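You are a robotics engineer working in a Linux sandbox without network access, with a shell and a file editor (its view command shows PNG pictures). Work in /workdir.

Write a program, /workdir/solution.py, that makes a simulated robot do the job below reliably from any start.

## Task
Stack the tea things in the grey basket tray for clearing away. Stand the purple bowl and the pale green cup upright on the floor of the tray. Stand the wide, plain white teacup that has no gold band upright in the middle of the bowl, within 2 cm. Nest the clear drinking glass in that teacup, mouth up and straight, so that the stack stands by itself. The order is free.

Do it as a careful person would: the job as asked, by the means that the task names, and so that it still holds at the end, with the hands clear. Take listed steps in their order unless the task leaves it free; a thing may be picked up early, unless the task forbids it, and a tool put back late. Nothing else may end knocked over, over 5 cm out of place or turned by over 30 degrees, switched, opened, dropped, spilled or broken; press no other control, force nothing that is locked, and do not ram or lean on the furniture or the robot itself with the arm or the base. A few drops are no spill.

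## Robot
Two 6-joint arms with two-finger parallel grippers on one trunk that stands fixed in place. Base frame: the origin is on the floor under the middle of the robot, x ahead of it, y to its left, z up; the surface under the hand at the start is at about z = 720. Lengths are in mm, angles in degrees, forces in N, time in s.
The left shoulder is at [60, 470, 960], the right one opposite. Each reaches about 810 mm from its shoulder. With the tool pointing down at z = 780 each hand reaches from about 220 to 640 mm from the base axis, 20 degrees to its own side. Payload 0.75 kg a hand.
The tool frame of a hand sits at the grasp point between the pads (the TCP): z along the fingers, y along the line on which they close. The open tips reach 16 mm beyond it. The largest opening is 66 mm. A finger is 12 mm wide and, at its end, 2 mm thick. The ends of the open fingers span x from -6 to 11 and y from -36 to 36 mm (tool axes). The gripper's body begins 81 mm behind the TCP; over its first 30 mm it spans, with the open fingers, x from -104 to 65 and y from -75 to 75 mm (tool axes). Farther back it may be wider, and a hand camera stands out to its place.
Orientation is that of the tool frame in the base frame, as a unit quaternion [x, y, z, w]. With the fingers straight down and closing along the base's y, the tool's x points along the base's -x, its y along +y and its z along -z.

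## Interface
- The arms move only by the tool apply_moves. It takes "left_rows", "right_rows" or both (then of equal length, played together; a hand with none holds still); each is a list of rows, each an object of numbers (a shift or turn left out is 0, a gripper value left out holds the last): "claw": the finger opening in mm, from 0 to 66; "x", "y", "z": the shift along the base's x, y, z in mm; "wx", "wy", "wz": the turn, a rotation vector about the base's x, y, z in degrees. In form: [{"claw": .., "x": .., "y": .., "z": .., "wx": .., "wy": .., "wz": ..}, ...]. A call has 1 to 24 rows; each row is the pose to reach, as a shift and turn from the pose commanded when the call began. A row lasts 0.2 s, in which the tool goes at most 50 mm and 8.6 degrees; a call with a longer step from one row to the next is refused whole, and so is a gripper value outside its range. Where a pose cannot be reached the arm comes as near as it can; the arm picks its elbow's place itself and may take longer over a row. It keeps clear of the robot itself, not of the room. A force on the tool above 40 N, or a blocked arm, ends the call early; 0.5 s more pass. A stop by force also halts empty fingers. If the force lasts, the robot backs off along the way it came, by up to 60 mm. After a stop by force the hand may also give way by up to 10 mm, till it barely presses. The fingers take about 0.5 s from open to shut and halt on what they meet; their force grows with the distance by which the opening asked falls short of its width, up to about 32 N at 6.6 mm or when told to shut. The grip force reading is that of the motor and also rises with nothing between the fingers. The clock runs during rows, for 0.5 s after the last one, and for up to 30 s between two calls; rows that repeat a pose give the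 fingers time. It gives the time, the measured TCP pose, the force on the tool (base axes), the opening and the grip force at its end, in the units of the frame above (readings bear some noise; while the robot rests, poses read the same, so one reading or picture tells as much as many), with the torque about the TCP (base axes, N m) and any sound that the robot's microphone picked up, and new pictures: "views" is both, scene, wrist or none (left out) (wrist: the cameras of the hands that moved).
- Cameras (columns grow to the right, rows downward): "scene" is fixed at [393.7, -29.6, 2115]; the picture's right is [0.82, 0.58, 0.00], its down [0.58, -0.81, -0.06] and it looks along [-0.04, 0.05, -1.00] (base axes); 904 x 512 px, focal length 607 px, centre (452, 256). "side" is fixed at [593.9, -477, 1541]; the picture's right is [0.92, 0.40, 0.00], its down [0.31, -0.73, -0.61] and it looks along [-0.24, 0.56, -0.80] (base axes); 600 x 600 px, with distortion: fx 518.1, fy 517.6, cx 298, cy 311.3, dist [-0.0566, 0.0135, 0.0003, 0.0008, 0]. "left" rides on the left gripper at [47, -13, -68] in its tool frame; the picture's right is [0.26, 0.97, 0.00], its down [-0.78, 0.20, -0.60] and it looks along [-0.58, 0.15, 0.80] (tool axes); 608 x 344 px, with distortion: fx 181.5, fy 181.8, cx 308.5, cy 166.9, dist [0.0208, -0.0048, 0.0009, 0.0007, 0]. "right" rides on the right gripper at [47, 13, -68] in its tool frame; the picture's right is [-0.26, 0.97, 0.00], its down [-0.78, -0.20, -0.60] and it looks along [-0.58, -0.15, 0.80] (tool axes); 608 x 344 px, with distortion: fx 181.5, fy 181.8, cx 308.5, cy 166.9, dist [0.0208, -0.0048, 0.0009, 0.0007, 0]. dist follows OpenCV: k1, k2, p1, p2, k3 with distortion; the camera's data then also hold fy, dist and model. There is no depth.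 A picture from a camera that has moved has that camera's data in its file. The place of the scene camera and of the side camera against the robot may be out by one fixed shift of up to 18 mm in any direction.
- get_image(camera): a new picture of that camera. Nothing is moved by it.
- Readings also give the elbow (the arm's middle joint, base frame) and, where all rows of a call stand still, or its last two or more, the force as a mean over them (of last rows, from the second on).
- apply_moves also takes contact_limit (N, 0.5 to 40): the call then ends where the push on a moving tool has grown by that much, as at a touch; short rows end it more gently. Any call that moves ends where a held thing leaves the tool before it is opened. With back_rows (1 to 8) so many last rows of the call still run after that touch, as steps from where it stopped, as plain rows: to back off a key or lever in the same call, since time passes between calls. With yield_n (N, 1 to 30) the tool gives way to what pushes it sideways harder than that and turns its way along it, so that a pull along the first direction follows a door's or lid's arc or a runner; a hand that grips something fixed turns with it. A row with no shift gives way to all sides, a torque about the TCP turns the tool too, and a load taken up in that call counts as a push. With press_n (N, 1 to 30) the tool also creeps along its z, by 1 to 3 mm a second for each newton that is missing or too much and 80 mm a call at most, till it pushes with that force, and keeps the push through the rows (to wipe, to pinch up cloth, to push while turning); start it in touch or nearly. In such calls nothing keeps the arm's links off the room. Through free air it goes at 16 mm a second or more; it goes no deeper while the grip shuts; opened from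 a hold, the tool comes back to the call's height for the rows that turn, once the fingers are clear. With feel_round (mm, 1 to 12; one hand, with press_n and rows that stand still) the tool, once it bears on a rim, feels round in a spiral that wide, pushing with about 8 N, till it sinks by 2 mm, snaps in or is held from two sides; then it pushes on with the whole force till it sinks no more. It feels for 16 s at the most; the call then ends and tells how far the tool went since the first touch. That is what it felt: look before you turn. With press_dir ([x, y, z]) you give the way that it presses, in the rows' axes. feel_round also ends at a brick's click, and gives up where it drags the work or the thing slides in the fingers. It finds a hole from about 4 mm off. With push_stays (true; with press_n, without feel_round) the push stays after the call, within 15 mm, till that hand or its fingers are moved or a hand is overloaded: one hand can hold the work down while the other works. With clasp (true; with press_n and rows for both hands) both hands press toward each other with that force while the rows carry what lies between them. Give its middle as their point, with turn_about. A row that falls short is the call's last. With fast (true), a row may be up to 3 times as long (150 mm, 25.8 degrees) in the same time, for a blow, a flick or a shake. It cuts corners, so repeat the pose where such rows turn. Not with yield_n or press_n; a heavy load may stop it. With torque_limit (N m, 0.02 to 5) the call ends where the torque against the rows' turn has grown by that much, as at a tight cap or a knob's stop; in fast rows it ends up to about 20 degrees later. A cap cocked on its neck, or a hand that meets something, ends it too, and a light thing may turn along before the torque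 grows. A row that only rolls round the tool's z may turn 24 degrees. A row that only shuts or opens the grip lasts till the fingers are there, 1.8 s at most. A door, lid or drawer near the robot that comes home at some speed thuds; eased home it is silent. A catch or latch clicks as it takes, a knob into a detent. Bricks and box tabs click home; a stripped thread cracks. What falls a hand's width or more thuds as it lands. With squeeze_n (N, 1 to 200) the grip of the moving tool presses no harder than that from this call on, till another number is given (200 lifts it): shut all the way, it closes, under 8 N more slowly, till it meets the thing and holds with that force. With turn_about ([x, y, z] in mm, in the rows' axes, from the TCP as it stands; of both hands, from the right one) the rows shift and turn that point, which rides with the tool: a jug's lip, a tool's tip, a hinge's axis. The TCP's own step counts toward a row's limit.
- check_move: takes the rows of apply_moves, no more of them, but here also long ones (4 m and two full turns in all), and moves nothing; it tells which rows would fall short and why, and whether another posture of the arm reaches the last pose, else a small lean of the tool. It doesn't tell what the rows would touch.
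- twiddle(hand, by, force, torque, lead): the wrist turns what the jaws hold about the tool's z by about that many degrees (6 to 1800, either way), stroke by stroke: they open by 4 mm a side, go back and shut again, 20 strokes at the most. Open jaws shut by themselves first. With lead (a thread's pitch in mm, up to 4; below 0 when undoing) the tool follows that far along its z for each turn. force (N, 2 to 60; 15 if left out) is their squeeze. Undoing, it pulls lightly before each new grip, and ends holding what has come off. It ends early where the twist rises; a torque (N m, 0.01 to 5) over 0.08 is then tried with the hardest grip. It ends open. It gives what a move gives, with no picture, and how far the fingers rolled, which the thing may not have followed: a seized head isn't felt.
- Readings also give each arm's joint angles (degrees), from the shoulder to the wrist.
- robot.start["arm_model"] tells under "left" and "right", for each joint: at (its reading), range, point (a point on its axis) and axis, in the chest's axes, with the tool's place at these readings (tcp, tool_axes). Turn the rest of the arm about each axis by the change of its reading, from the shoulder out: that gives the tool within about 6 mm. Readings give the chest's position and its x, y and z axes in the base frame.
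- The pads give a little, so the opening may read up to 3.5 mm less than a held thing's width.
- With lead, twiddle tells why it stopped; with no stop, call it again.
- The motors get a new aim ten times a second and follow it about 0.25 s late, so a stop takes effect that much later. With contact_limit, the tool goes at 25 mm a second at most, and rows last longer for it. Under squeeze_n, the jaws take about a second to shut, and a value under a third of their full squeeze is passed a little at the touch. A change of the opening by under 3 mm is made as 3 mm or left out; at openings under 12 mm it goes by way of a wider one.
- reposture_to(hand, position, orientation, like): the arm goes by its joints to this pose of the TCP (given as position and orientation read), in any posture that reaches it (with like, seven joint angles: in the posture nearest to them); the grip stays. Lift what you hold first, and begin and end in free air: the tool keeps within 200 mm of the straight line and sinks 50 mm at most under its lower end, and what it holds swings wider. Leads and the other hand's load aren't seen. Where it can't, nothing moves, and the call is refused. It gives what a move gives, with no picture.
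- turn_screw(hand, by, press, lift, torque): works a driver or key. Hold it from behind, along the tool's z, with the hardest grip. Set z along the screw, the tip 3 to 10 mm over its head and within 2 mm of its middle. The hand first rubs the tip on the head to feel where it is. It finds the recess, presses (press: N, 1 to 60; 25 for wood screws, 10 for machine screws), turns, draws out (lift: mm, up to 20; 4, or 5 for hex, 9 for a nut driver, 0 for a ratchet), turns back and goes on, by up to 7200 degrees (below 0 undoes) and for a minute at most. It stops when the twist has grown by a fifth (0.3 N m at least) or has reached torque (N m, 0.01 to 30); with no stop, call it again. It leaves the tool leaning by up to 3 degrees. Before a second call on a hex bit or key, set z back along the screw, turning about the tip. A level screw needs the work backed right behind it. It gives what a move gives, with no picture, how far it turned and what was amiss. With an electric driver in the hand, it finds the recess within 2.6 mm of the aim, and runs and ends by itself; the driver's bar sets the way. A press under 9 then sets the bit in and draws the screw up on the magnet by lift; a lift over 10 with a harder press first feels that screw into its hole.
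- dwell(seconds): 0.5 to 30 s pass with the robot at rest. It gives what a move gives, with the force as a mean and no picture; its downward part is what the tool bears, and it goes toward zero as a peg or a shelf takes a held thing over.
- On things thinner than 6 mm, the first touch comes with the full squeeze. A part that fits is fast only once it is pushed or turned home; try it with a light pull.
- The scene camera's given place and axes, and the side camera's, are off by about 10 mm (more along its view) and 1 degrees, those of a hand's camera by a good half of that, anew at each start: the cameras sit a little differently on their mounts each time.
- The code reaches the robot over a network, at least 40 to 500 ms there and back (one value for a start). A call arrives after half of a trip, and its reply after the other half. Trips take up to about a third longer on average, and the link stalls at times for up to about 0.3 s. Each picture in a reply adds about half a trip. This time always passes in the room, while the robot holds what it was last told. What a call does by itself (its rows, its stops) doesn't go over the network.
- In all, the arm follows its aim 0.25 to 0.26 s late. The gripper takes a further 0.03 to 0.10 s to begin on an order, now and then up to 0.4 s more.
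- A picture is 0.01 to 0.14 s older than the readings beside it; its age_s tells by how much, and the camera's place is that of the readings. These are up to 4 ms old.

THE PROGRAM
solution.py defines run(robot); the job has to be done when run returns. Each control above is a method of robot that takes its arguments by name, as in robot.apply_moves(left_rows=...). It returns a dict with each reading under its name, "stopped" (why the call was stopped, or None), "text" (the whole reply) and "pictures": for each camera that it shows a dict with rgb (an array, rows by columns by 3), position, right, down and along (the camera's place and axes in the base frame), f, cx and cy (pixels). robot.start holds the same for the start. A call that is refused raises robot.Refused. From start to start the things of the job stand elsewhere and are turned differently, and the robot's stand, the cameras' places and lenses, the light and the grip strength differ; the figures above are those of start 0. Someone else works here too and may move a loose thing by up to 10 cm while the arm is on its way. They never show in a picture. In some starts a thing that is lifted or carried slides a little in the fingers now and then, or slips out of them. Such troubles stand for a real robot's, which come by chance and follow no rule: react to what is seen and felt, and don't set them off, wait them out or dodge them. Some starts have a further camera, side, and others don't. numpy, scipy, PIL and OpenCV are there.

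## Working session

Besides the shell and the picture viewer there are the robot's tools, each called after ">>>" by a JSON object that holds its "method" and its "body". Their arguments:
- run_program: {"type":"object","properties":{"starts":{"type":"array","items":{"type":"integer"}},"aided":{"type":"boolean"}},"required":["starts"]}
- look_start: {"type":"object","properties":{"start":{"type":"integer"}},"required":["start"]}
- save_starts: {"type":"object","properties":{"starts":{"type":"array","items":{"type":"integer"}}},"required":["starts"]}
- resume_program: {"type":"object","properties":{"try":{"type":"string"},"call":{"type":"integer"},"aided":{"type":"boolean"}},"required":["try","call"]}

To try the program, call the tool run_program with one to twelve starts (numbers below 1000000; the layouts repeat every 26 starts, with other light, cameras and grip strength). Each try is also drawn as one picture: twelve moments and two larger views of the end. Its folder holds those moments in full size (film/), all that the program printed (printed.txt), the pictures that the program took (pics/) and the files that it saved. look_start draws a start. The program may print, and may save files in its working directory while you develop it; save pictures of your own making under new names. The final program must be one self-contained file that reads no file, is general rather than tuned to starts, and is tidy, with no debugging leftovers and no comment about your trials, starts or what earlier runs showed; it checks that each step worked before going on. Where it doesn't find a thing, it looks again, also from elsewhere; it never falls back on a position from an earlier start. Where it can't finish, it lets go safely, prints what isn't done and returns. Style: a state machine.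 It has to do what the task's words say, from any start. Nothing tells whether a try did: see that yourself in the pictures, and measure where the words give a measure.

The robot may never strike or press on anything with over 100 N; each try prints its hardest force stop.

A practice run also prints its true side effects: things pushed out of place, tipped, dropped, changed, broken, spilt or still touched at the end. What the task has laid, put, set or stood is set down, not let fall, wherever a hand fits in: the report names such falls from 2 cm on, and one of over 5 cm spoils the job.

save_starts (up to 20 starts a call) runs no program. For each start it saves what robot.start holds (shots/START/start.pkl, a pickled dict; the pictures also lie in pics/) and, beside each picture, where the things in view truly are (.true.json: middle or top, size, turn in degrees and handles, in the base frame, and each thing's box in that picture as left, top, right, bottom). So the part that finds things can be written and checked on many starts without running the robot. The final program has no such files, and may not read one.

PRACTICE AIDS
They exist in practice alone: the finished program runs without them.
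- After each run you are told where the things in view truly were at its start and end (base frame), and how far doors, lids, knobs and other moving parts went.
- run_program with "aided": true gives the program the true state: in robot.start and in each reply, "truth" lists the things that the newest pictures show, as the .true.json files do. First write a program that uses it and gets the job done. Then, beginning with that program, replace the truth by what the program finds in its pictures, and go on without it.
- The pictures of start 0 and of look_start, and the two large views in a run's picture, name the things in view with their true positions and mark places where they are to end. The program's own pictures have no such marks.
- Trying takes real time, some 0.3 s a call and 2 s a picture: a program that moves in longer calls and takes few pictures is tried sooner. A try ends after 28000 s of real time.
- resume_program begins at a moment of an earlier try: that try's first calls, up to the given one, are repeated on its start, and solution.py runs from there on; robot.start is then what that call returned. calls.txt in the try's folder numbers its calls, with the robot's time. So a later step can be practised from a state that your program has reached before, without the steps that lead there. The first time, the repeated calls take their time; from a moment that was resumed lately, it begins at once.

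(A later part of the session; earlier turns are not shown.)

View /workdir/runs/038_start999331/film.png

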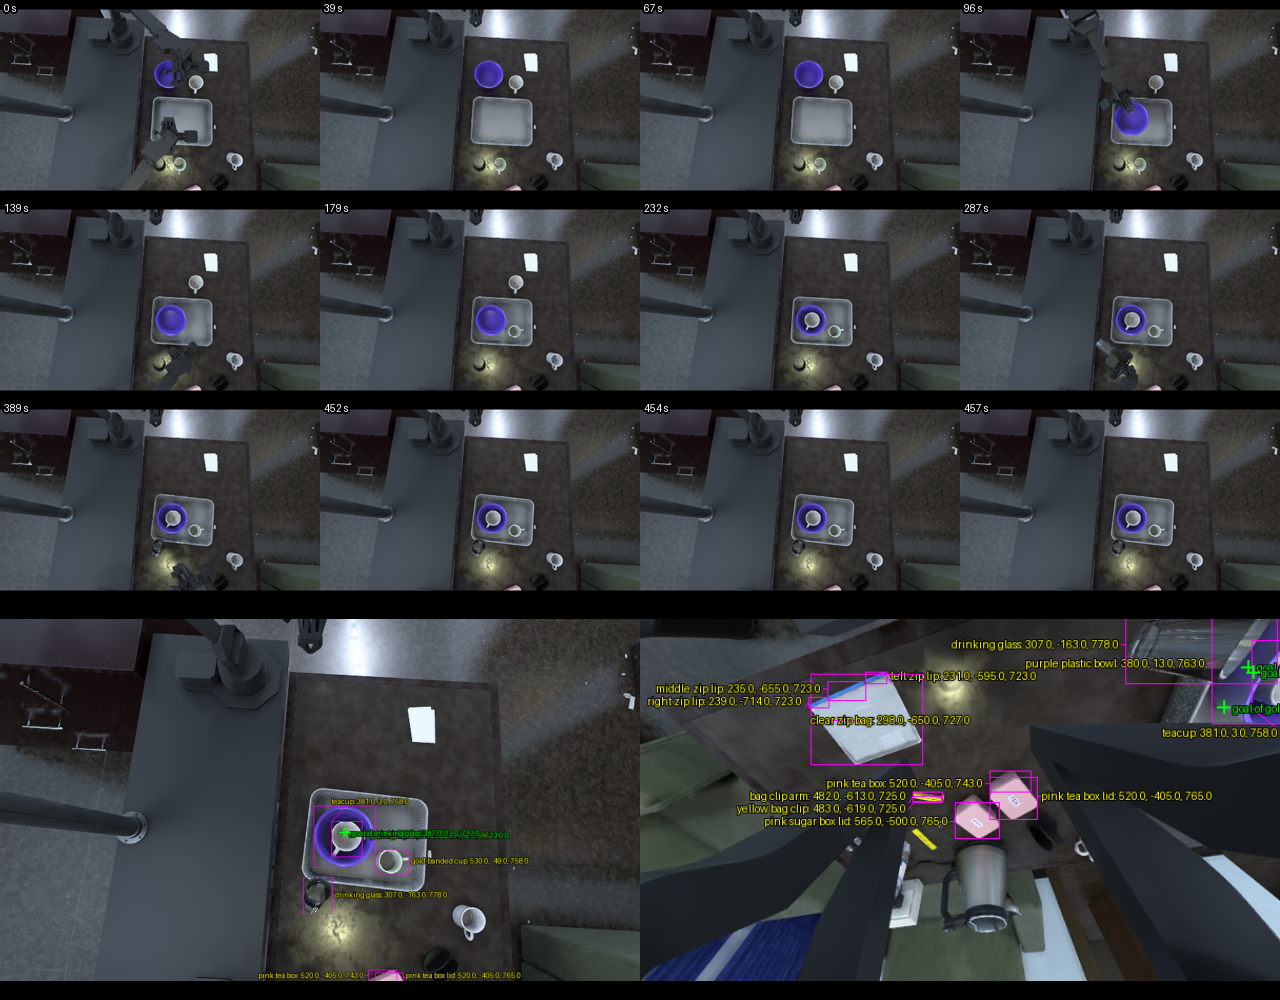

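```bash
cd /workdir && wc -l src/*.py && cat src/p5_arm.py
```

```text
  174 src/p1_geometry.py
  124 src/p2_shapes.py
  316 src/p3_vision.py
   86 src/p4_scan.py
  169 src/p5_arm.py
  281 src/p6_world.py
  169 src/p7_plan.py
  362 src/p8_job.py
 1681 total


# -------------------------------------------------------------------- arms

class Arm:
    """One arm. Its poses are true ones: the readings corrected by what the pictures have shown.

    A soft joint sags under the weight that it bears and trails by its friction, so commands lead by both.
    SAG and DRAG are in degrees for each mm by which a degree of the joint lifts the tool.
    """

    SAG = np.array([0, 0.17, 0.06, 0, 0, 0])
    DRAG = np.array([0, 0.115, 0, 0, 0, 0])
    FRICTION = np.array([0.18, 0.2, 0.43, 0.13, 0.2, 0.17])
    LONGEST_CALL = 21

    def __init__(self, world, name):
        self.world, self.belief, self.name = world, world.belief, name
        start = world.reply
        chest = Pose(start["chest position"], squared(np.array(start["chest axes"]).T))
        self.chain = Chain(start["arm_model"][name], chest)
        self.rest = Pose([270, 450 * HANDS[name], 1040], DOWN)
        self.trend = np.zeros(6)

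    def forget(self):
        self.belief.set(self.name + " joints", 0, [1.2, 0.8, 1, 3, 2.5, 3])
        self.belief.set(self.name + " mount", 0, [5, 5, 4, 0.5, 0.5, 0.3])
        self.forget_play()

    def forget_play(self):
        self.belief.set(self.name + " play", 0, [1, 1, 1, 0.2, 0.2, 0.2])

    def joints(self):
        return np.array(self.world.reply[self.name + "_joint angles"])[self.chain.used]

    def opening(self):
        return self.world.reply[self.name + "_grip_width"]

    def upward_force(self):
        return self.world.reply[self.name + "_wrist_force"][2]

    def true_pose(self, joints):
        tool, moves = self.chain.forward(joints + self.belief[self.name + " joints"])
        play = self.belief[self.name + " play"]
        return Pose(tool.p + play[:3], turn(play[3:]) @ tool.R), moves

    def pose(self):
        return self.true_pose(self.joints())[0]

    def joints_for(self, pose):
        """The readings at which the tool is truly at the pose, or None."""
        play = self.belief[self.name + " play"]
        joints = self.chain.inverse(Pose(pose.p - play[:3], turn(-play[3:]) @ pose.R))
        return None if joints is None else joints - self.belief[self.name + " joints"]

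    def distance(self, points):
        """How far points lie from the shoulder, seen from above."""
        return np.linalg.norm((points - self.chain.shoulder)[..., :2], axis=-1)

    def strain(self, pose):
        """How awkward a pose is: near full stretch, folded tight, the wrist straight or the hand spun far."""
        joints = self.joints_for(pose)
        low, high = self.chain.range.T
        if joints is None or (joints < low + 8).any() or (joints > high - 8).any():
            return np.inf
        _, _, elbow, _, wrist, spin = joints
        if elbow < 32 or wrist < 15:
            return np.inf
        return (max(0, 60 - elbow, 2 * (elbow - 113), 35 - wrist) / 10) ** 2 + (spin / 130) ** 4

    def legs(self, pose, speed, about):
        """The joints along a move, in eased legs of one call each.

        A point that rides with the tool goes straight, unless that would stretch the arm out on the way.
        """
        now, goal = self.joints(), self.joints_for(pose)
        if goal is None:
            raise Trouble("a pose is out of the %s arm's reach" % self.name)
        here, moves = self.chain.forward(now)
        start, end = here @ Pose(about), self.chain.forward(goal)[0] @ Pose(about)
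        change = Pose(end.p - start.p, end.R @ start.R.T).numbers()
        spin = (goal - now)[[0, 5]] @ moves[5, [0, 5]]
        change[5] = spin + wrap(change[5] - spin)
        length = max(np.linalg.norm(change[:3]) / speed, np.linalg.norm(change[3:]) / min(6, speed / 2.5),
                     np.abs(goal - now)[3:5].sum() / 6)
        count = int(1.5 * length / self.LONGEST_CALL) + 1
        eased = np.linspace(0, 1, max(2, int(1.5 * length / count) + 1) + 1)
        eased -= 0.5 * np.sin(2 * np.pi * eased) / (2 * np.pi)
        shares = np.concatenate([(leg + eased) / count for leg in range(count)])
        steps = [Pose.of(change * share) for share in shares]
        way = [Pose(start.p + step.p, step.R @ start.R) @ Pose(-about) for step in steps]
        track = self.chain.follow(now, way)
        if track[:, 2].min() < min(now[2], goal[2], 50) - 3 or np.abs(track[-1] - goal).max() > 3:
            track = now + np.outer(shares, goal - now)
        return np.split(track, count)

    def command(self, joints):
        """The pose to command for the arm to stand at these readings, given each joint's last way."""
        lift = self.chain.forward(joints)[1][2]
        lead = self.SAG * lift + self.trend * (self.FRICTION + self.DRAG * np.abs(lift))
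        return self.chain.forward(joints + lead)[0]

    def move(self, pose, speed=30, claw=None, about=np.zeros(3)):
        """Go to a pose at about speed mm a row. Gives why the arm was stopped, or None."""
        for track in self.legs(pose, speed, about):
            start, steps = self.command(self.joints()), []
            moving = np.ptp(track, axis=0) > 0.12
            for row, joints in enumerate(track):
                ahead = track[min(row + 3, len(track) - 1)] - joints
                wanted = np.where(moving & (np.abs(ahead) > 0.02), np.sign(ahead), self.trend)
                self.trend += np.clip(wanted - self.trend, -0.7, 0.7) if row else wanted - self.trend
                steps.append(start.error_to(self.command(joints)))
            stopped = self.play(steps + steps[-1:], claw)
            if stopped:
                return stopped
        return None

    def play(self, steps, claw=None):
        rows = [dict(zip(("x", "y", "z", "wx", "wy", "wz"), map(float, step))) for step in steps]
        if claw is not None:
            rows = [dict(row, claw=float(claw)) for row in rows]
        reply = self.world.robot.apply_moves(**{self.name + "_rows": rows})
        self.world.reply = self.world.robot.dwell(seconds=0.5) if reply["stopped"] else reply
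        return reply["stopped"]

    def go(self, pose, speed=30, within=np.inf, **options):
        """Move through free air, then take up what the soft joints have left undone."""
        for _ in range(3):
            stopped = self.move(pose, speed, **options)
            if stopped:
                raise Trouble("the %s arm was stopped: %s" % (self.name, stopped))
            if self.miss(pose) < within:
                break

    def miss(self, pose):
        return np.linalg.norm(self.pose().error_to(pose) * [1, 1, 0.5, 1.5, 1.5, 0.5])

    def grip(self, claw):
        self.play([np.zeros(6)] * 3, claw)

    def withdraw(self, pose, speed):
        """Go to a pose, or as near to it as the arm gets without stretching out."""
        way = self.chain.shoulder - pose.out(self.chain.wrist)
        self.go(pose.shifted(unit(way) * max(0, np.linalg.norm(way) - 0.97 * self.chain.reach)), speed)

    def back_off(self, distance):
        self.withdraw(self.pose() @ Pose(-UP * distance), 8)

    def rise(self):
        if self.pose().p[2] < CLEAR_Z - 10:
            self.withdraw(self.pose().at_height(CLEAR_Z), 20)

    def parked(self):
        return np.linalg.norm(self.pose().p - self.rest.p) < 60

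    def park(self):
        if not self.parked():
            self.rise()
            self.go(self.rest)

    def lookout(self, point, height, spin=0, pitch=0):
        """A pose from which the hand's camera has a point in clear view from that far above."""
        way = bearing(point - self.chain.shoulder)
        axes = turn(UP * (way + spin * HANDS[self.name])) @ turn([0, pitch, 0]) @ DOWN
        gaze = axes @ [-0.33, 0, 0.94]
        pose = Pose(point + gaze * height / gaze[2] - axes @ HAND_CAMERA, axes)
        shifts = [heading(way) * distance for distance in np.arange(-200, 201, 20)]
        return min((pose.shifted(shift) for shift in shifts),
                   key=lambda option: self.strain(option) + (np.linalg.norm(option.p - pose.p) / 55) ** 2)
```

```bash
cd /workdir && cat src/p8_job.py
```

```text
# ------------------------------------------------------- the state machine

class Job:
    """Each state is a method that does one step, checks it and gives the next state.

    name is the thing in work and base what it is being taken to, or None for its place on the table.
    held is its pose in the tool frame for as long as it is in the fingers.
    laid is its goal if it is only being turned round on its side, else None.
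    A thing that has slipped out of them is taken up and set down anew, wherever it has landed.
    """

    ATTEMPTS = 10
    TROUBLES = 30
    LOOKOUTS = ((340, 0, 0), (230, -35, 10), (260, 110, 25), (280, 55, 10), (300, -60, 20), (250, 0, -10))
    CLOSE_LOOKOUTS = ((280, 45, 15), (280, -45, -5))

    def __init__(self, robot):
        self.robot, self.world = robot, World(robot)
        self.attempts, self.setbacks, self.views = dict.fromkeys(BASES, 0), 0, []
        self.name = self.base = self.arm = self.grip = self.held = self.spot = self.yaw = self.laid = None
        self.calibrated, self.slipped = False, set()

    def run(self):
        state, troubles = self.survey, 0
        while state is not None:
            try:
                state = state()
            except (Trouble, self.robot.Refused) as trouble:
                print("%s: %s" % (state.__name__, trouble))
                troubles += 1
                if troubles < self.TROUBLES or self.held is not None:
                    state = self.recover
                else:
                    state = None if state == self.give_up else self.give_up
        for name, base in BASES.items():
            if not (in_place(self.world, name) and ready(self.world, base)):
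                print("Not done: the %s does not stand in the %s." % (SHAPES[name].label, SHAPES[base].label))
            elif name in self.slipped:
                print("Not done: the %s fell into its place and was not set down." % SHAPES[name].label)

    # Looking

    def standing(self):
        return [name for name in SHAPES if self.held is None or name != self.name]

    def look(self):
        """A picture from the working hand; gives the things that it confirms."""
        world = self.world
        view = world.view(self.arm.name)
        self.views = [view]
        if self.held is not None:
            world.put(self.name, view.tool @ self.held)
        seen = world.observe(view, [name for name in self.standing()
                                    if np.linalg.norm((world.pose(name).p - view.tool.p)[:2]) < 330])
        if self.held is not None:
            self.held, confirmed = world.fit_held(view, self.name, self.held)
            if confirmed:
                seen.add(self.name)
        return seen

    def look_at(self, name):
        self.world.loosen(name, 3)
        if name not in self.look():
            self.world.mistaken.append(self.world.pose(name).p)
            self.world.known.discard(name)
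            raise Trouble("the %s is not where it was" % SHAPES[name].label)

    def look_from(self, arm, point, *place):
        arm.go(arm.lookout(point, *place), claw=52)
        return self.world.view(arm.name)

    def overview(self):
        """Confirm the standing things in the fixed cameras, and search for those that are not there."""
        world, seen = self.world, set()
        for camera in world.fixed:
            view = world.view(camera)
            confirmed = world.observe(view, self.standing())
            if "tray" in confirmed:
                world.note_grey(view)
            self.views.append(view)
            seen |= confirmed
        for view in self.views:
            view.place(world.belief)
        placed = {name for name in BASES if in_place(world, name)}
        for name in self.standing():
            if name not in seen and (name not in placed or BASES[name] not in placed | seen):
                world.locate(name, self.views)
                placed.discard(name)
        self.views = []

    def hunt(self, name):
        """Look for a thing from the hands, all over the table."""
        for (x, y), arm in product(((400, 260), (400, 0), (560, 200), (330, 420)), self.world.arms.values()):
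            view = self.look_from(arm, np.array([x, y * HANDS[arm.name], TABLE_Z]), 360, 0, 15)
            self.world.observe(view, SHAPES)
            arm.park()
            if self.world.locate(name, [view]):
                return True
        return False

    # Holding

    def gripping(self):
        least, most = (45, 63) if self.laid else (1, 9)
        return least < self.arm.opening() < most

    def open_up(self):
        self.arm.grip(CLAW_WIDE if self.laid else CLAW_TO_LEAVE[self.name])

    def hanging(self):
        return self.arm.pose() @ self.held

    def let_go(self):
        """Note that the thing is out of the hand, somewhere about there."""
        self.world.put(self.name, self.hanging())
        self.world.known.discard(self.name)
        self.world.last_held[self.name], self.held = self.hanging().p, None

    def goal(self):
        return self.laid or goal_pose(self.world, self.base, self.spot, self.yaw, self.grip)

    def bring(self, pose, speed, within=np.inf):
        """Move the held thing to a pose."""
        self.arm.go(pose @ self.held.inverse(), speed, within, about=self.held.p)
        if not self.gripping():
            raise Trouble("the %s has left the fingers" % SHAPES[self.name].label)

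    def bring_over(self):
        """Settle on a goal, and carry the held thing to above it, upright and clear of all else."""
        self.spot = spot_for(self.world, self.name, self.base)
        cost, self.yaw = plan_placing(self.world, self.arm, self.name, self.base, self.spot, self.held.inverse())
        if cost == np.inf:
            raise Trouble("there is no way to set the %s down" % SHAPES[self.name].label)
        start, goal = self.hanging().upright(), self.goal()
        middle = (start.p + goal.p) / 2
        first, second = (carry_height(self.world, self.name, end, middle) for end in (start.p, goal.p))
        if start.p[2] < first - 5:
            self.bring(start.at_height(first), 14)
            self.look()
        spins = [self.arm.joints_for(pose @ self.held.inverse()) for pose in (start, goal)]
        if first != second and all(joints is not None for joints in spins):
            halfway = self.arm.true_pose(np.mean(spins, 0))[0] @ self.held
            self.bring(Pose(middle, halfway.upright().R).at_height(max(first, second)), 18)
            first = second
        self.bring(goal.at_height(max(first, second)), 18)

    def bears(self, pose, force=-np.inf):
        """Ease the held thing down to a pose; whether it has come to bear on something before, with that force."""
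        stopped = self.arm.move(pose @ self.held.inverse(), 4)
        return bool(stopped) or self.hanging().p[2] > pose.p[2] + 3 and self.arm.upward_force() > force

    # States

    def survey(self):
        """Clear the view and find the tray."""
        world = self.world
        world.forget()
        for arm in world.arms.values():
            arm.park()
        if not any(world.locate("tray", [world.view(camera)]) for camera in world.fixed) and not self.hunt("tray"):
            return None
        world.loosen("tray", 20)
        return self.calibrate

    def calibrate(self):
        """Look at the tray from each hand in several postures, to learn how its readings are out."""
        world, self.views = self.world, []
        for arm in world.arms.values():
            views = []
            for place in self.LOOKOUTS:
                if len(views) < 4:
                    view = self.look_from(arm, world.pose("tray").p, *place)
                    world.fit_fingers(view)
                    if world.fit_tray(view):
                        views.append(view)
            arm.park()
            if len(views) < 3:
                raise Trouble("the %s hand's camera does not make out the tray" % arm.name)
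            self.views += views
        for camera in world.fixed:
            world.fit_tray(world.view(camera))
        self.calibrated = True
        return self.choose

    def choose(self):
        """See how all stands, and pick the next thing whose base is ready."""
        world = self.world
        for arm in world.arms.values():
            arm.park()
        self.overview()
        for name, base in BASES.items():
            if in_place(world, name) and name not in self.slipped or self.attempts[name] >= self.ATTEMPTS:
                continue
            if base == "tray" or ready(world, base):
                self.name, self.base, self.setbacks = name, base, 0
                self.attempts[name] += 1
                return self.plan if {name, base} <= world.known else self.seek
        return None

    def seek(self):
        """Look from elsewhere for a thing that the fixed cameras do not show."""
        missing = self.name if self.base in self.world.known else self.base
        if not self.hunt(missing):
            self.attempts[self.name] += 4
            raise Trouble("the %s is nowhere to be seen" % SHAPES[missing].label)
        return self.plan if self.name in self.world.known else self.choose

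    def plan(self):
        """Pick the arm and the grip. A fallen thing is first stood up on the table, and turned round for that."""
        world, name, shape = self.world, self.name, SHAPES[self.name]
        if fallen(world.pose(name)):
            self.base = None
        options = [(*plan_taking(world, name, self.base, spot_for(world, name, self.base)), None)]
        if fallen(world.pose(name)) and shape.waist:
            options.append(plan_turning(world, name))
        cost, self.arm, self.grip, self.laid = min(options, key=lambda option: option[0])
        if cost == np.inf:
            raise Trouble("no grip on the %s will do" % shape.label)
        return self.approach

    def approach(self):
        """Bring the open fingers near the thing, under the eye of the hand's camera."""
        world, name = self.world, self.name
        world.tried.append(world.pose(name).out(self.grip.p))
        claw = CLAW_WIDE if self.laid else claw_to_take(world, name)
        self.arm.go(above(world.pose(name) @ self.grip), claw=claw)
        self.look_at(name)
        for back in (65, 38):
            self.arm.go(world.pose(name) @ self.grip @ Pose(-UP * back), 20, within=4)
            self.look_at(name)
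        return self.take

    def take(self):
        world, name, arm = self.world, self.name, self.arm
        arm.go(world.pose(name) @ self.grip, 8)
        self.look_at(name)
        world.homes.setdefault(name, world.pose(name).p)
        world.backdrops.setdefault(name, list(world.latest.values()))
        if arm.miss(world.pose(name) @ self.grip) > 2.5:
            arm.go(world.pose(name) @ self.grip, 8, within=2.5)
        arm.grip(0)
        self.held = self.grip.inverse()
        if not self.gripping():
            raise Trouble("the fingers have missed the %s" % SHAPES[name].label)
        return self.lift

    def lift(self):
        self.bring(self.hanging().shifted(UP * 25), 7)
        if self.laid:
            return self.turn_round
        return self.carry if self.name in self.look() else self.let_down

    def turn_round(self):
        for pose in (self.hanging(), self.laid):
            self.bring(pose.at_height(CLEAR_Z - 30), 14)
        self.bring(self.laid.shifted(UP * 12), 10, within=2.5)
        return self.set_down

    def carry(self):
        self.bring_over()
        if self.base is not None:
            self.look_at(self.base)
        return self.lower

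    def lower(self):
        for height in (SHAPES[self.base or "tray"].height + 8, 35, 12):
            self.bring(self.goal().shifted(UP * height), 10, within=2.5)
            self.look()
        if self.arm.miss(self.goal().shifted(UP * 12) @ self.held.inverse()) > 3:
            self.bring(self.goal().shifted(UP * 12), 8, within=2.5)
        return self.set_down

    def set_down(self):
        goal, label = self.goal(), SHAPES[self.name].label
        if not any(self.bears(goal.shifted(-UP * depth)) for depth in (5, 10, 15, 20)):
            raise Trouble("nothing bears the %s" % label)
        if not self.gripping():
            raise Trouble("the %s has left the fingers" % label)
        if self.hanging().p[2] > goal.p[2] + 7:
            raise Trouble("the %s rests on something" % label)
        return self.release

    def release(self):
        pose = Pose(self.hanging().p, self.goal().R).at_height(self.goal().p[2])
        self.open_up()
        if self.gripping():
            raise Trouble("the fingers have not opened")
        self.let_go()
        self.slipped.discard(self.name)
        if self.laid:
            self.world.put_found(self.name, pose)
        elif self.base == "teacup":
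            self.world.put(self.name, pose, [2, 2, 1.5, 3, 3, 0])
        else:
            self.world.put(self.name, pose, [3, 3, 1, 0.5, 0.5, 0])
        self.arm.back_off(45)
        return self.check

    def check(self):
        self.look_at(self.name)
        if self.base is None and SHAPES[self.name].handle:
            self.world.known.discard(self.name)
        if self.base is not None and not in_place(self.world, self.name):
            raise Trouble("the %s does not stand as it should" % SHAPES[self.name].label)
        return self.choose

    def recover(self):
        """After a failed step, try on with a thing that is still held; else get the hand clear."""
        if not self.calibrated:
            return self.survey
        if self.held is not None and self.gripping():
            self.setbacks += 1
            return self.let_down if self.laid or self.setbacks >= 5 else self.regroup
        if self.held is not None:
            self.let_go()
            self.slipped.add(self.name)
        if self.arm is None or self.arm.parked():
            return self.choose
        self.arm.back_off(45)
        return self.choose if self.name in self.world.known else self.retrace

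    def retrace(self):
        """Look closely round where a thing was last seen: it may have been moved, or have fallen."""
        world, self.views = self.world, []
        point = world.pose(self.name).at_height(TABLE_Z).p
        self.arm.rise()
        for place in self.CLOSE_LOOKOUTS:
            self.views.append(self.look_from(self.arm, point, *place))
            world.observe(self.views[-1], SHAPES)
        return self.choose

    def regroup(self):
        """Stand back with the held thing and find its base again; failing that, put the thing back."""
        base, self.base = self.base, None
        self.look()
        self.bring_over()
        self.look()
        self.overview()
        if self.setbacks < 3 and ready(self.world, base):
            self.base = base
        return self.carry

    def let_down(self):
        """Lower a thing that cannot be carried on, till it pushes harder than friction would, and let go."""
        here = self.hanging()
        try:
            any(self.bears(here.at_height(z), force=9) for z in np.arange(here.p[2] - 5, TABLE_Z - 30, -5))
        finally:
            self.let_go()
            self.open_up()
        return self.recover

    def give_up(self):
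        for arm in self.world.arms.values():
            arm.park()
        return None


def run(robot):
    Job(robot).run()
```

```bash
cd /workdir && cat src/p1_geometry.py src/p7_plan.py
```

```text
"""Stack the tea things in the tray.

Each vessel is found by its rim, fitted to the pictures' edges, pinched by its wall and set down under
the eye of the hand's camera. The same fits tell how far the arms' readings and the cameras are out.
Lengths are in mm and angles in degrees.
"""
from functools import lru_cache, partial
from itertools import product

import cv2
import numpy as np
from scipy.ndimage import map_coordinates, maximum_filter
from scipy.spatial.distance import cdist
from scipy.spatial.transform import Rotation

RAD = np.pi / 180
UP = np.array([0.0, 0.0, 1.0])
DOWN = np.diag([-1.0, 1.0, -1.0])
TABLE_Z = 720.0
CLEAR_Z = 885.0
HANDS = {"left": 1, "right": -1}


class Trouble(Exception):
    """A step has not worked."""


# ---------------------------------------------------------------- geometry

def turn(vector):
    """Rotation matrix of a rotation vector in degrees."""
    return cv2.Rodrigues(np.asarray(vector, float) * RAD)[0]


def turn_of(matrix):
    return Rotation.from_matrix(matrix).as_rotvec(degrees=True)


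def unit(v):
    return v / (np.linalg.norm(v, axis=-1, keepdims=True) + 1e-12)


def heading(degrees):
    return np.array([np.cos(degrees * RAD), np.sin(degrees * RAD), 0.0])


def bearing(v):
    return np.arctan2(v[1], v[0]) / RAD


def wrap(degrees):
    return (degrees + 180.0) % 360.0 - 180.0


def between(a, b, count):
    share = np.linspace(0, 1, count).reshape((-1,) + (1,) * np.ndim(a))
    return a + share * (b - a)


def squared(matrix):
    """The rotation nearest to a matrix of rounded axes."""
    u, _, vt = np.linalg.svd(matrix)
    return u @ vt


class Pose:
    """A rigid placement: p is its origin, the columns of R are its axes."""

    def __init__(self, p, R=None):
        self.p = np.array(p, float)
        self.R = np.eye(3) if R is None else np.array(R, float)

    @classmethod
    def of(cls, numbers):
        """From x, y, z, lean about x, lean about y and yaw."""
        return cls(numbers[:3], turn([numbers[3], numbers[4], 0]) @ turn(UP * numbers[5]))

    def numbers(self):
        return np.r_[self.p, self.lean()[:2], bearing(self.upright().R[:, 0])]

    def rates(self):
        """The shift and the turn that go with each of this pose's numbers, as columns."""
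        numbers = self.numbers()
        return np.transpose([self.error_to(Pose.of(numbers + step / 10)) * 10 for step in np.eye(6)])

    def lean(self):
        """The rotation vector that takes the vertical to this pose's z."""
        return unit(np.cross(UP, self.R[:, 2])) * np.arccos(np.clip(self.R[2, 2], -1, 1)) / RAD

    def tilt(self):
        return np.linalg.norm(self.lean())

    def upright(self):
        return Pose(self.p, turn(-self.lean()) @ self.R)

    def __matmul__(self, other):
        return Pose(self.p + self.R @ other.p, self.R @ other.R)

    def inverse(self):
        return Pose(-self.R.T @ self.p, self.R.T)

    def out(self, points):
        return points @ self.R.T + self.p

    def into(self, points):
        return (points - self.p) @ self.R

    def shifted(self, shift):
        return Pose(self.p + shift, self.R)

    def at_height(self, z):
        return Pose([self.p[0], self.p[1], z], self.R)

    def error_to(self, other):
        """The shift and the turn that take this pose to another."""
        return np.r_[other.p - self.p, turn_of(other.R @ self.R.T)]


class Chain:
    """The kinematics of one arm, from the robot's own arm model."""

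    def __init__(self, model, chest):
        self.used = [i for i, axis in enumerate(model["axis"]) if np.linalg.norm(axis) > 0.5]
        self.at = np.array(model["at"])[self.used]
        self.range = np.array(model["range"])[self.used]
        self.points = chest.out(np.array(model["point"])[self.used])
        self.axes = unit(np.array(model["axis"])[self.used]) @ chest.R.T
        self.tool = chest @ Pose(model["tcp"], squared(np.array(model["tool_axes"]).T))
        self.shoulder, elbow, wrist = self.points[[1, 2, 4]]
        self.reach = np.linalg.norm(elbow - self.shoulder) + np.linalg.norm(wrist - elbow)
        self.wrist = self.tool.into(wrist)

    def forward(self, joints):
        """The tool's pose, and its shift and turn for each degree of each joint."""
        R, t, points, axes = np.eye(3), np.zeros(3), [], []
        for point, axis, angle in zip(self.points, self.axes, joints - self.at):
            points.append(R @ point + t)
            axes.append(R @ axis)
            step = turn(axis * angle)
            t, R = t + R @ (point - step @ point), R @ step
        tool = Pose(t, R) @ self.tool
        return tool, np.hstack([np.cross(axes, tool.p - points) * RAD, axes]).T

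    def inverse(self, pose):
        """The joints that reach a pose with the elbow up, or None."""
        if np.linalg.norm(pose.out(self.wrist) - self.shoulder) > self.reach:
            return None
        joints = self.at.copy()
        for free in (5, 6):
            for _ in range(25):
                tool, jacobian = self.forward(joints)
                error = tool.error_to(pose)
                if free == 5:
                    error[3:] = np.cross(tool.R[:, 2], pose.R[:, 2]) / RAD
                    jacobian[3:] -= np.outer(tool.R[:, 2], tool.R[:, 2] @ jacobian[3:])
                if np.abs(error).max() < (1.0 if free == 5 else 0.02):
                    break
                step = np.linalg.lstsq(jacobian[:, :free], error, rcond=1e-4)[0]
                joints[:free] += step * min(1.0, 30 / np.abs(step).max())
            else:
                return None
            if free == 5:
                joints[5] += turn_of(pose.R @ tool.R.T) @ self.forward(joints)[1][3:, 5]
        return wrap(joints)

    def follow(self, joints, poses):
        """The joints along a way of poses that starts near the given joints."""
        track = []
        for pose in poses:
            for _ in range(2):
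                tool, jacobian = self.forward(joints)
                joints = joints + np.clip(np.linalg.lstsq(jacobian, tool.error_to(pose), rcond=1e-3)[0], -15, 15)
            track.append(joints)
        return np.array(track)


# ---------------------------------------------------------------- planning

BASES = {"bowl": "tray", "cup": "tray", "teacup": "bowl", "glass": "teacup"}
CLAW_TO_TAKE = {"bowl": 40, "cup": 28, "teacup": 30, "glass": 30}
CLAW_TO_LEAVE = {"bowl": 32, "cup": 24, "teacup": 16, "glass": 30}
CLAW_WIDE = 66
OFF_CENTRE = {"teacup": 16, "glass": 9}
ANGLES = range(0, 360, 15)
# Ways to pinch a wall, as pitch, share of the full depth and cost: a slanted finger cannot go as deep.
PINCHES = [(0, 1, 0), (0, 0.4, 6)] + [(side * pitch, share, pitch / 7) for pitch, share
                                      in ((10, 0.7), (20, 0.4), (32, 0.35), (45, 0.35)) for side in (-1, 1)]


def in_place(world, name):
    """Whether a thing stands upright where the task wants it."""
    base = BASES[name]
    if not {name, base} <= world.known:
        return False
    pose = world.pose(name)
    foot = world.pose(base).into(pose.p)
    if pose.tilt() > 6 or abs(foot[2] - SHAPES[base].seat) > 6:
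        return False
    if base != "tray":
        return np.linalg.norm(foot[:2]) < OFF_CENTRE[name]
    return world.inside(pose.p, "tray") and not (name == "cup" and world.inside(pose.p, "bowl"))


def ready(world, base):
    """Whether things may be stood in a base."""
    return base in world.known and (base == "tray" or in_place(world, base) and ready(world, BASES[base]))


def tightness(gap, wanted=12):
    return np.where(gap < 0.5, np.inf, 14 * np.maximum(0, 1 - gap / wanted) ** 2)


def tray_spots(world):
    """The places, in the tray's frame, where bowl and cup have the most room within easy reach.

    Both arms have to reach the bowl; the cup needs only the arm that is nearest to it.
    """
    tray, frame, arms = SHAPES["tray"], world.pose("tray"), list(world.arms.values())
    grid = np.array(list(product(range(-84, 85, 6), range(-126, 127, 6), [tray.seat])), float)
    spots, costs = {}, {}
    for name, scale in (("bowl", 55), ("cup", 72)):
        if name == "cup" and name in world.known:
            arms = [min(arms, key=lambda arm: arm.distance(world.pose("cup").p))]
        reach = np.max([arm.distance(frame.out(grid)) for arm in arms], 0)
        walls = tray.core + tray.rings[-1, 0] - 2 - np.abs(grid[:, :2]) - SHAPES[name].radius_at(30)
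        spots[name], costs[name] = grid, (np.maximum(0, reach - 500) / scale) ** 4 + tightness(walls, 28).sum(1)
        if in_place(world, name):
            spots[name], costs[name] = frame.into(world.pose(name).p)[None], np.zeros(1)
    gaps = cdist(spots["bowl"], spots["cup"]) - SHAPES["bowl"].radius - SHAPES["cup"].radius
    total = costs["bowl"][:, None] + costs["cup"] + tightness(gaps, 32)
    bowl, cup = np.unravel_index(np.argmin(total), total.shape)
    return {"bowl": spots["bowl"][bowl], "cup": spots["cup"][cup]}


def spot_for(world, name, base):
    """Where a thing's foot belongs, in its base's frame; without a base, that is where it first stood."""
    if base is None:
        return world.homes[name]
    return tray_spots(world)[name] if base == "tray" else UP * SHAPES[base].seat


def goal_pose(world, base, spot, yaw, grip):
    """Where a thing is to stand; in the bowl it goes a little off the middle, for its handle and the finger."""
    goal = Pose(spot if base is None else world.pose(base).out(spot), turn(UP * yaw))
    return goal @ Pose([-6.5, -5 * unit(grip.p[:2])[1], 0]) if base == "bowl" else goal


def above(tool):
    """The pose from which the hand comes down to a thing."""
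    return tool.at_height(max(CLEAR_Z + 10, tool.p[2] + 90))


def hand_cost(world, arm, name, tool, claw):
    """What speaks against a pose of the hand at a thing, and against the way down to it.

    The hand has to slant down steeply enough for the wrist to stay off the table.
    """
    if tool.R[2, 2] > -0.55:
        return np.inf
    strain = 0.0
    for pose in (above(tool), tool @ Pose(-UP * 65), tool):
        strain += arm.strain(pose) / 3
        if strain == np.inf:
            return strain
    hand = tool.out(hand_points(claw))
    return strain + tightness(min(world.room(hand - tool.R[:, 2] * back, name) for back in (0, 25)))


def plan_placing(world, arm, name, base, spot, grip):
    """The cost and the yaw of the best way to set down a thing that is held by this grip."""
    start, options = arm.joints_for(world.pose(name) @ grip), []
    for yaw in ANGLES:
        goal = goal_pose(world, base, spot, yaw, grip)
        cost = hand_cost(world, arm, name, goal @ grip, CLAW_TO_LEAVE[name])
        if cost < np.inf and SHAPES[name].handle and base != "bowl":
            cost += tightness(world.room(goal.out(SHAPES[name].handle_points), name) - 5)
        if cost < np.inf and start is not None:
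            cost += abs(arm.joints_for(goal @ grip)[5] - start[5]) / 100
        options.append((cost, yaw))
    return min(options)


def claw_to_take(world, name):
    """In the tray there is less room to open the fingers."""
    return (CLAW_TO_LEAVE if world.inside(world.pose(name).p, "tray") else CLAW_TO_TAKE)[name]


def taking_cost(world, arm, name, grip):
    """What speaks against a grip on a thing as it stands, such as having been tried there before."""
    pose, claw = world.pose(name), claw_to_take(world, name)
    tool = pose @ grip
    tries = sum(np.linalg.norm(tool.p - place) < 25 for place in world.tried)
    cost = hand_cost(world, arm, name, tool, claw) + 3 * tries
    if cost < np.inf and fallen(pose):
        cost += arm.strain(above(pose.upright() @ grip)) / 3
    return cost + tightness(SHAPES[name].gap(grip.out(hand_points(claw)), wall=False), 20)


def plan_taking(world, name, base, spot):
    """The cost, the arm and the grip of the best way to take a thing up and set it down at its spot.

    A hand's camera looks to one side, so one of the two ways round (flip) shows more of the thing.
    """
    least, best = np.inf, (None, None)
    for (pitch, share, cost), arm, flip in product(PINCHES, world.arms.values(), (-1, 1)):
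        extra = cost + arm.distance(world.pose(name).p) / 100 + 1.5 * (flip == HANDS[arm.name])
        if extra + 1 >= least:
            continue
        grips = [SHAPES[name].grip(azimuth, flip, pitch, share) for azimuth in ANGLES]
        costs = [extra + taking_cost(world, arm, name, grip) for grip in grips]
        for index in np.argsort(costs)[::2]:
            if costs[index] + 1 < least:
                total = costs[index] + plan_placing(world, arm, name, base, spot, grips[index])[0]
                if total < least:
                    least, best = total, (arm, grips[index])
    return (least, *best)


def plan_turning(world, name):
    """The cost, the arm, the grip and the goal of the best way to turn a lying thing so that it can be stood up.

    For that it has to lie across the arm's way, with its mouth to the arm's own side.
    The hand's camera sees all of it only from the side of its foot (flip below 0).
    """
    shape, pose, home, options = SHAPES[name], world.pose(name), world.homes[name], []
    for arm, flip, pitch, aside in product(world.arms.values(), (-1, 1), (-35, -20, 0, 20, 35), (25, 50)):
        way = bearing(home - arm.chain.shoulder) + 100 * HANDS[arm.name]
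        laid = shape.laid(home + heading(way) * aside, way)
        taking, laying = shape.across(pose, flip, pitch), shape.across(laid, flip, pitch)
        cost = 16 + (aside + abs(pitch)) / 20 + 2 * flip
        cost += sum(hand_cost(world, arm, name, tool, CLAW_WIDE) for tool in (taking, laying))
        cost += tightness(world.room(laid.out(shape.points) + UP * 20, name), 20)
        grip = pose.inverse() @ taking
        options.append((cost, arm, grip, laying @ grip.inverse()))
    return min(options, key=lambda option: option[0])


def carry_height(world, name, start, end):
    """How high a thing's foot has to be to pass over all that is near the straight way."""
    way, sweep = between(start, end, 20), max(SHAPES[name].radius, SHAPES[name].handle) + 25
    tops = [pose.p[2] + shape.height for shape, pose in world.others(name)
            if shape.spread(pose.into(way)).min() < max(shape.radius, shape.handle) + sweep]
    return max(tops + [TABLE_Z + 40]) + 30
```

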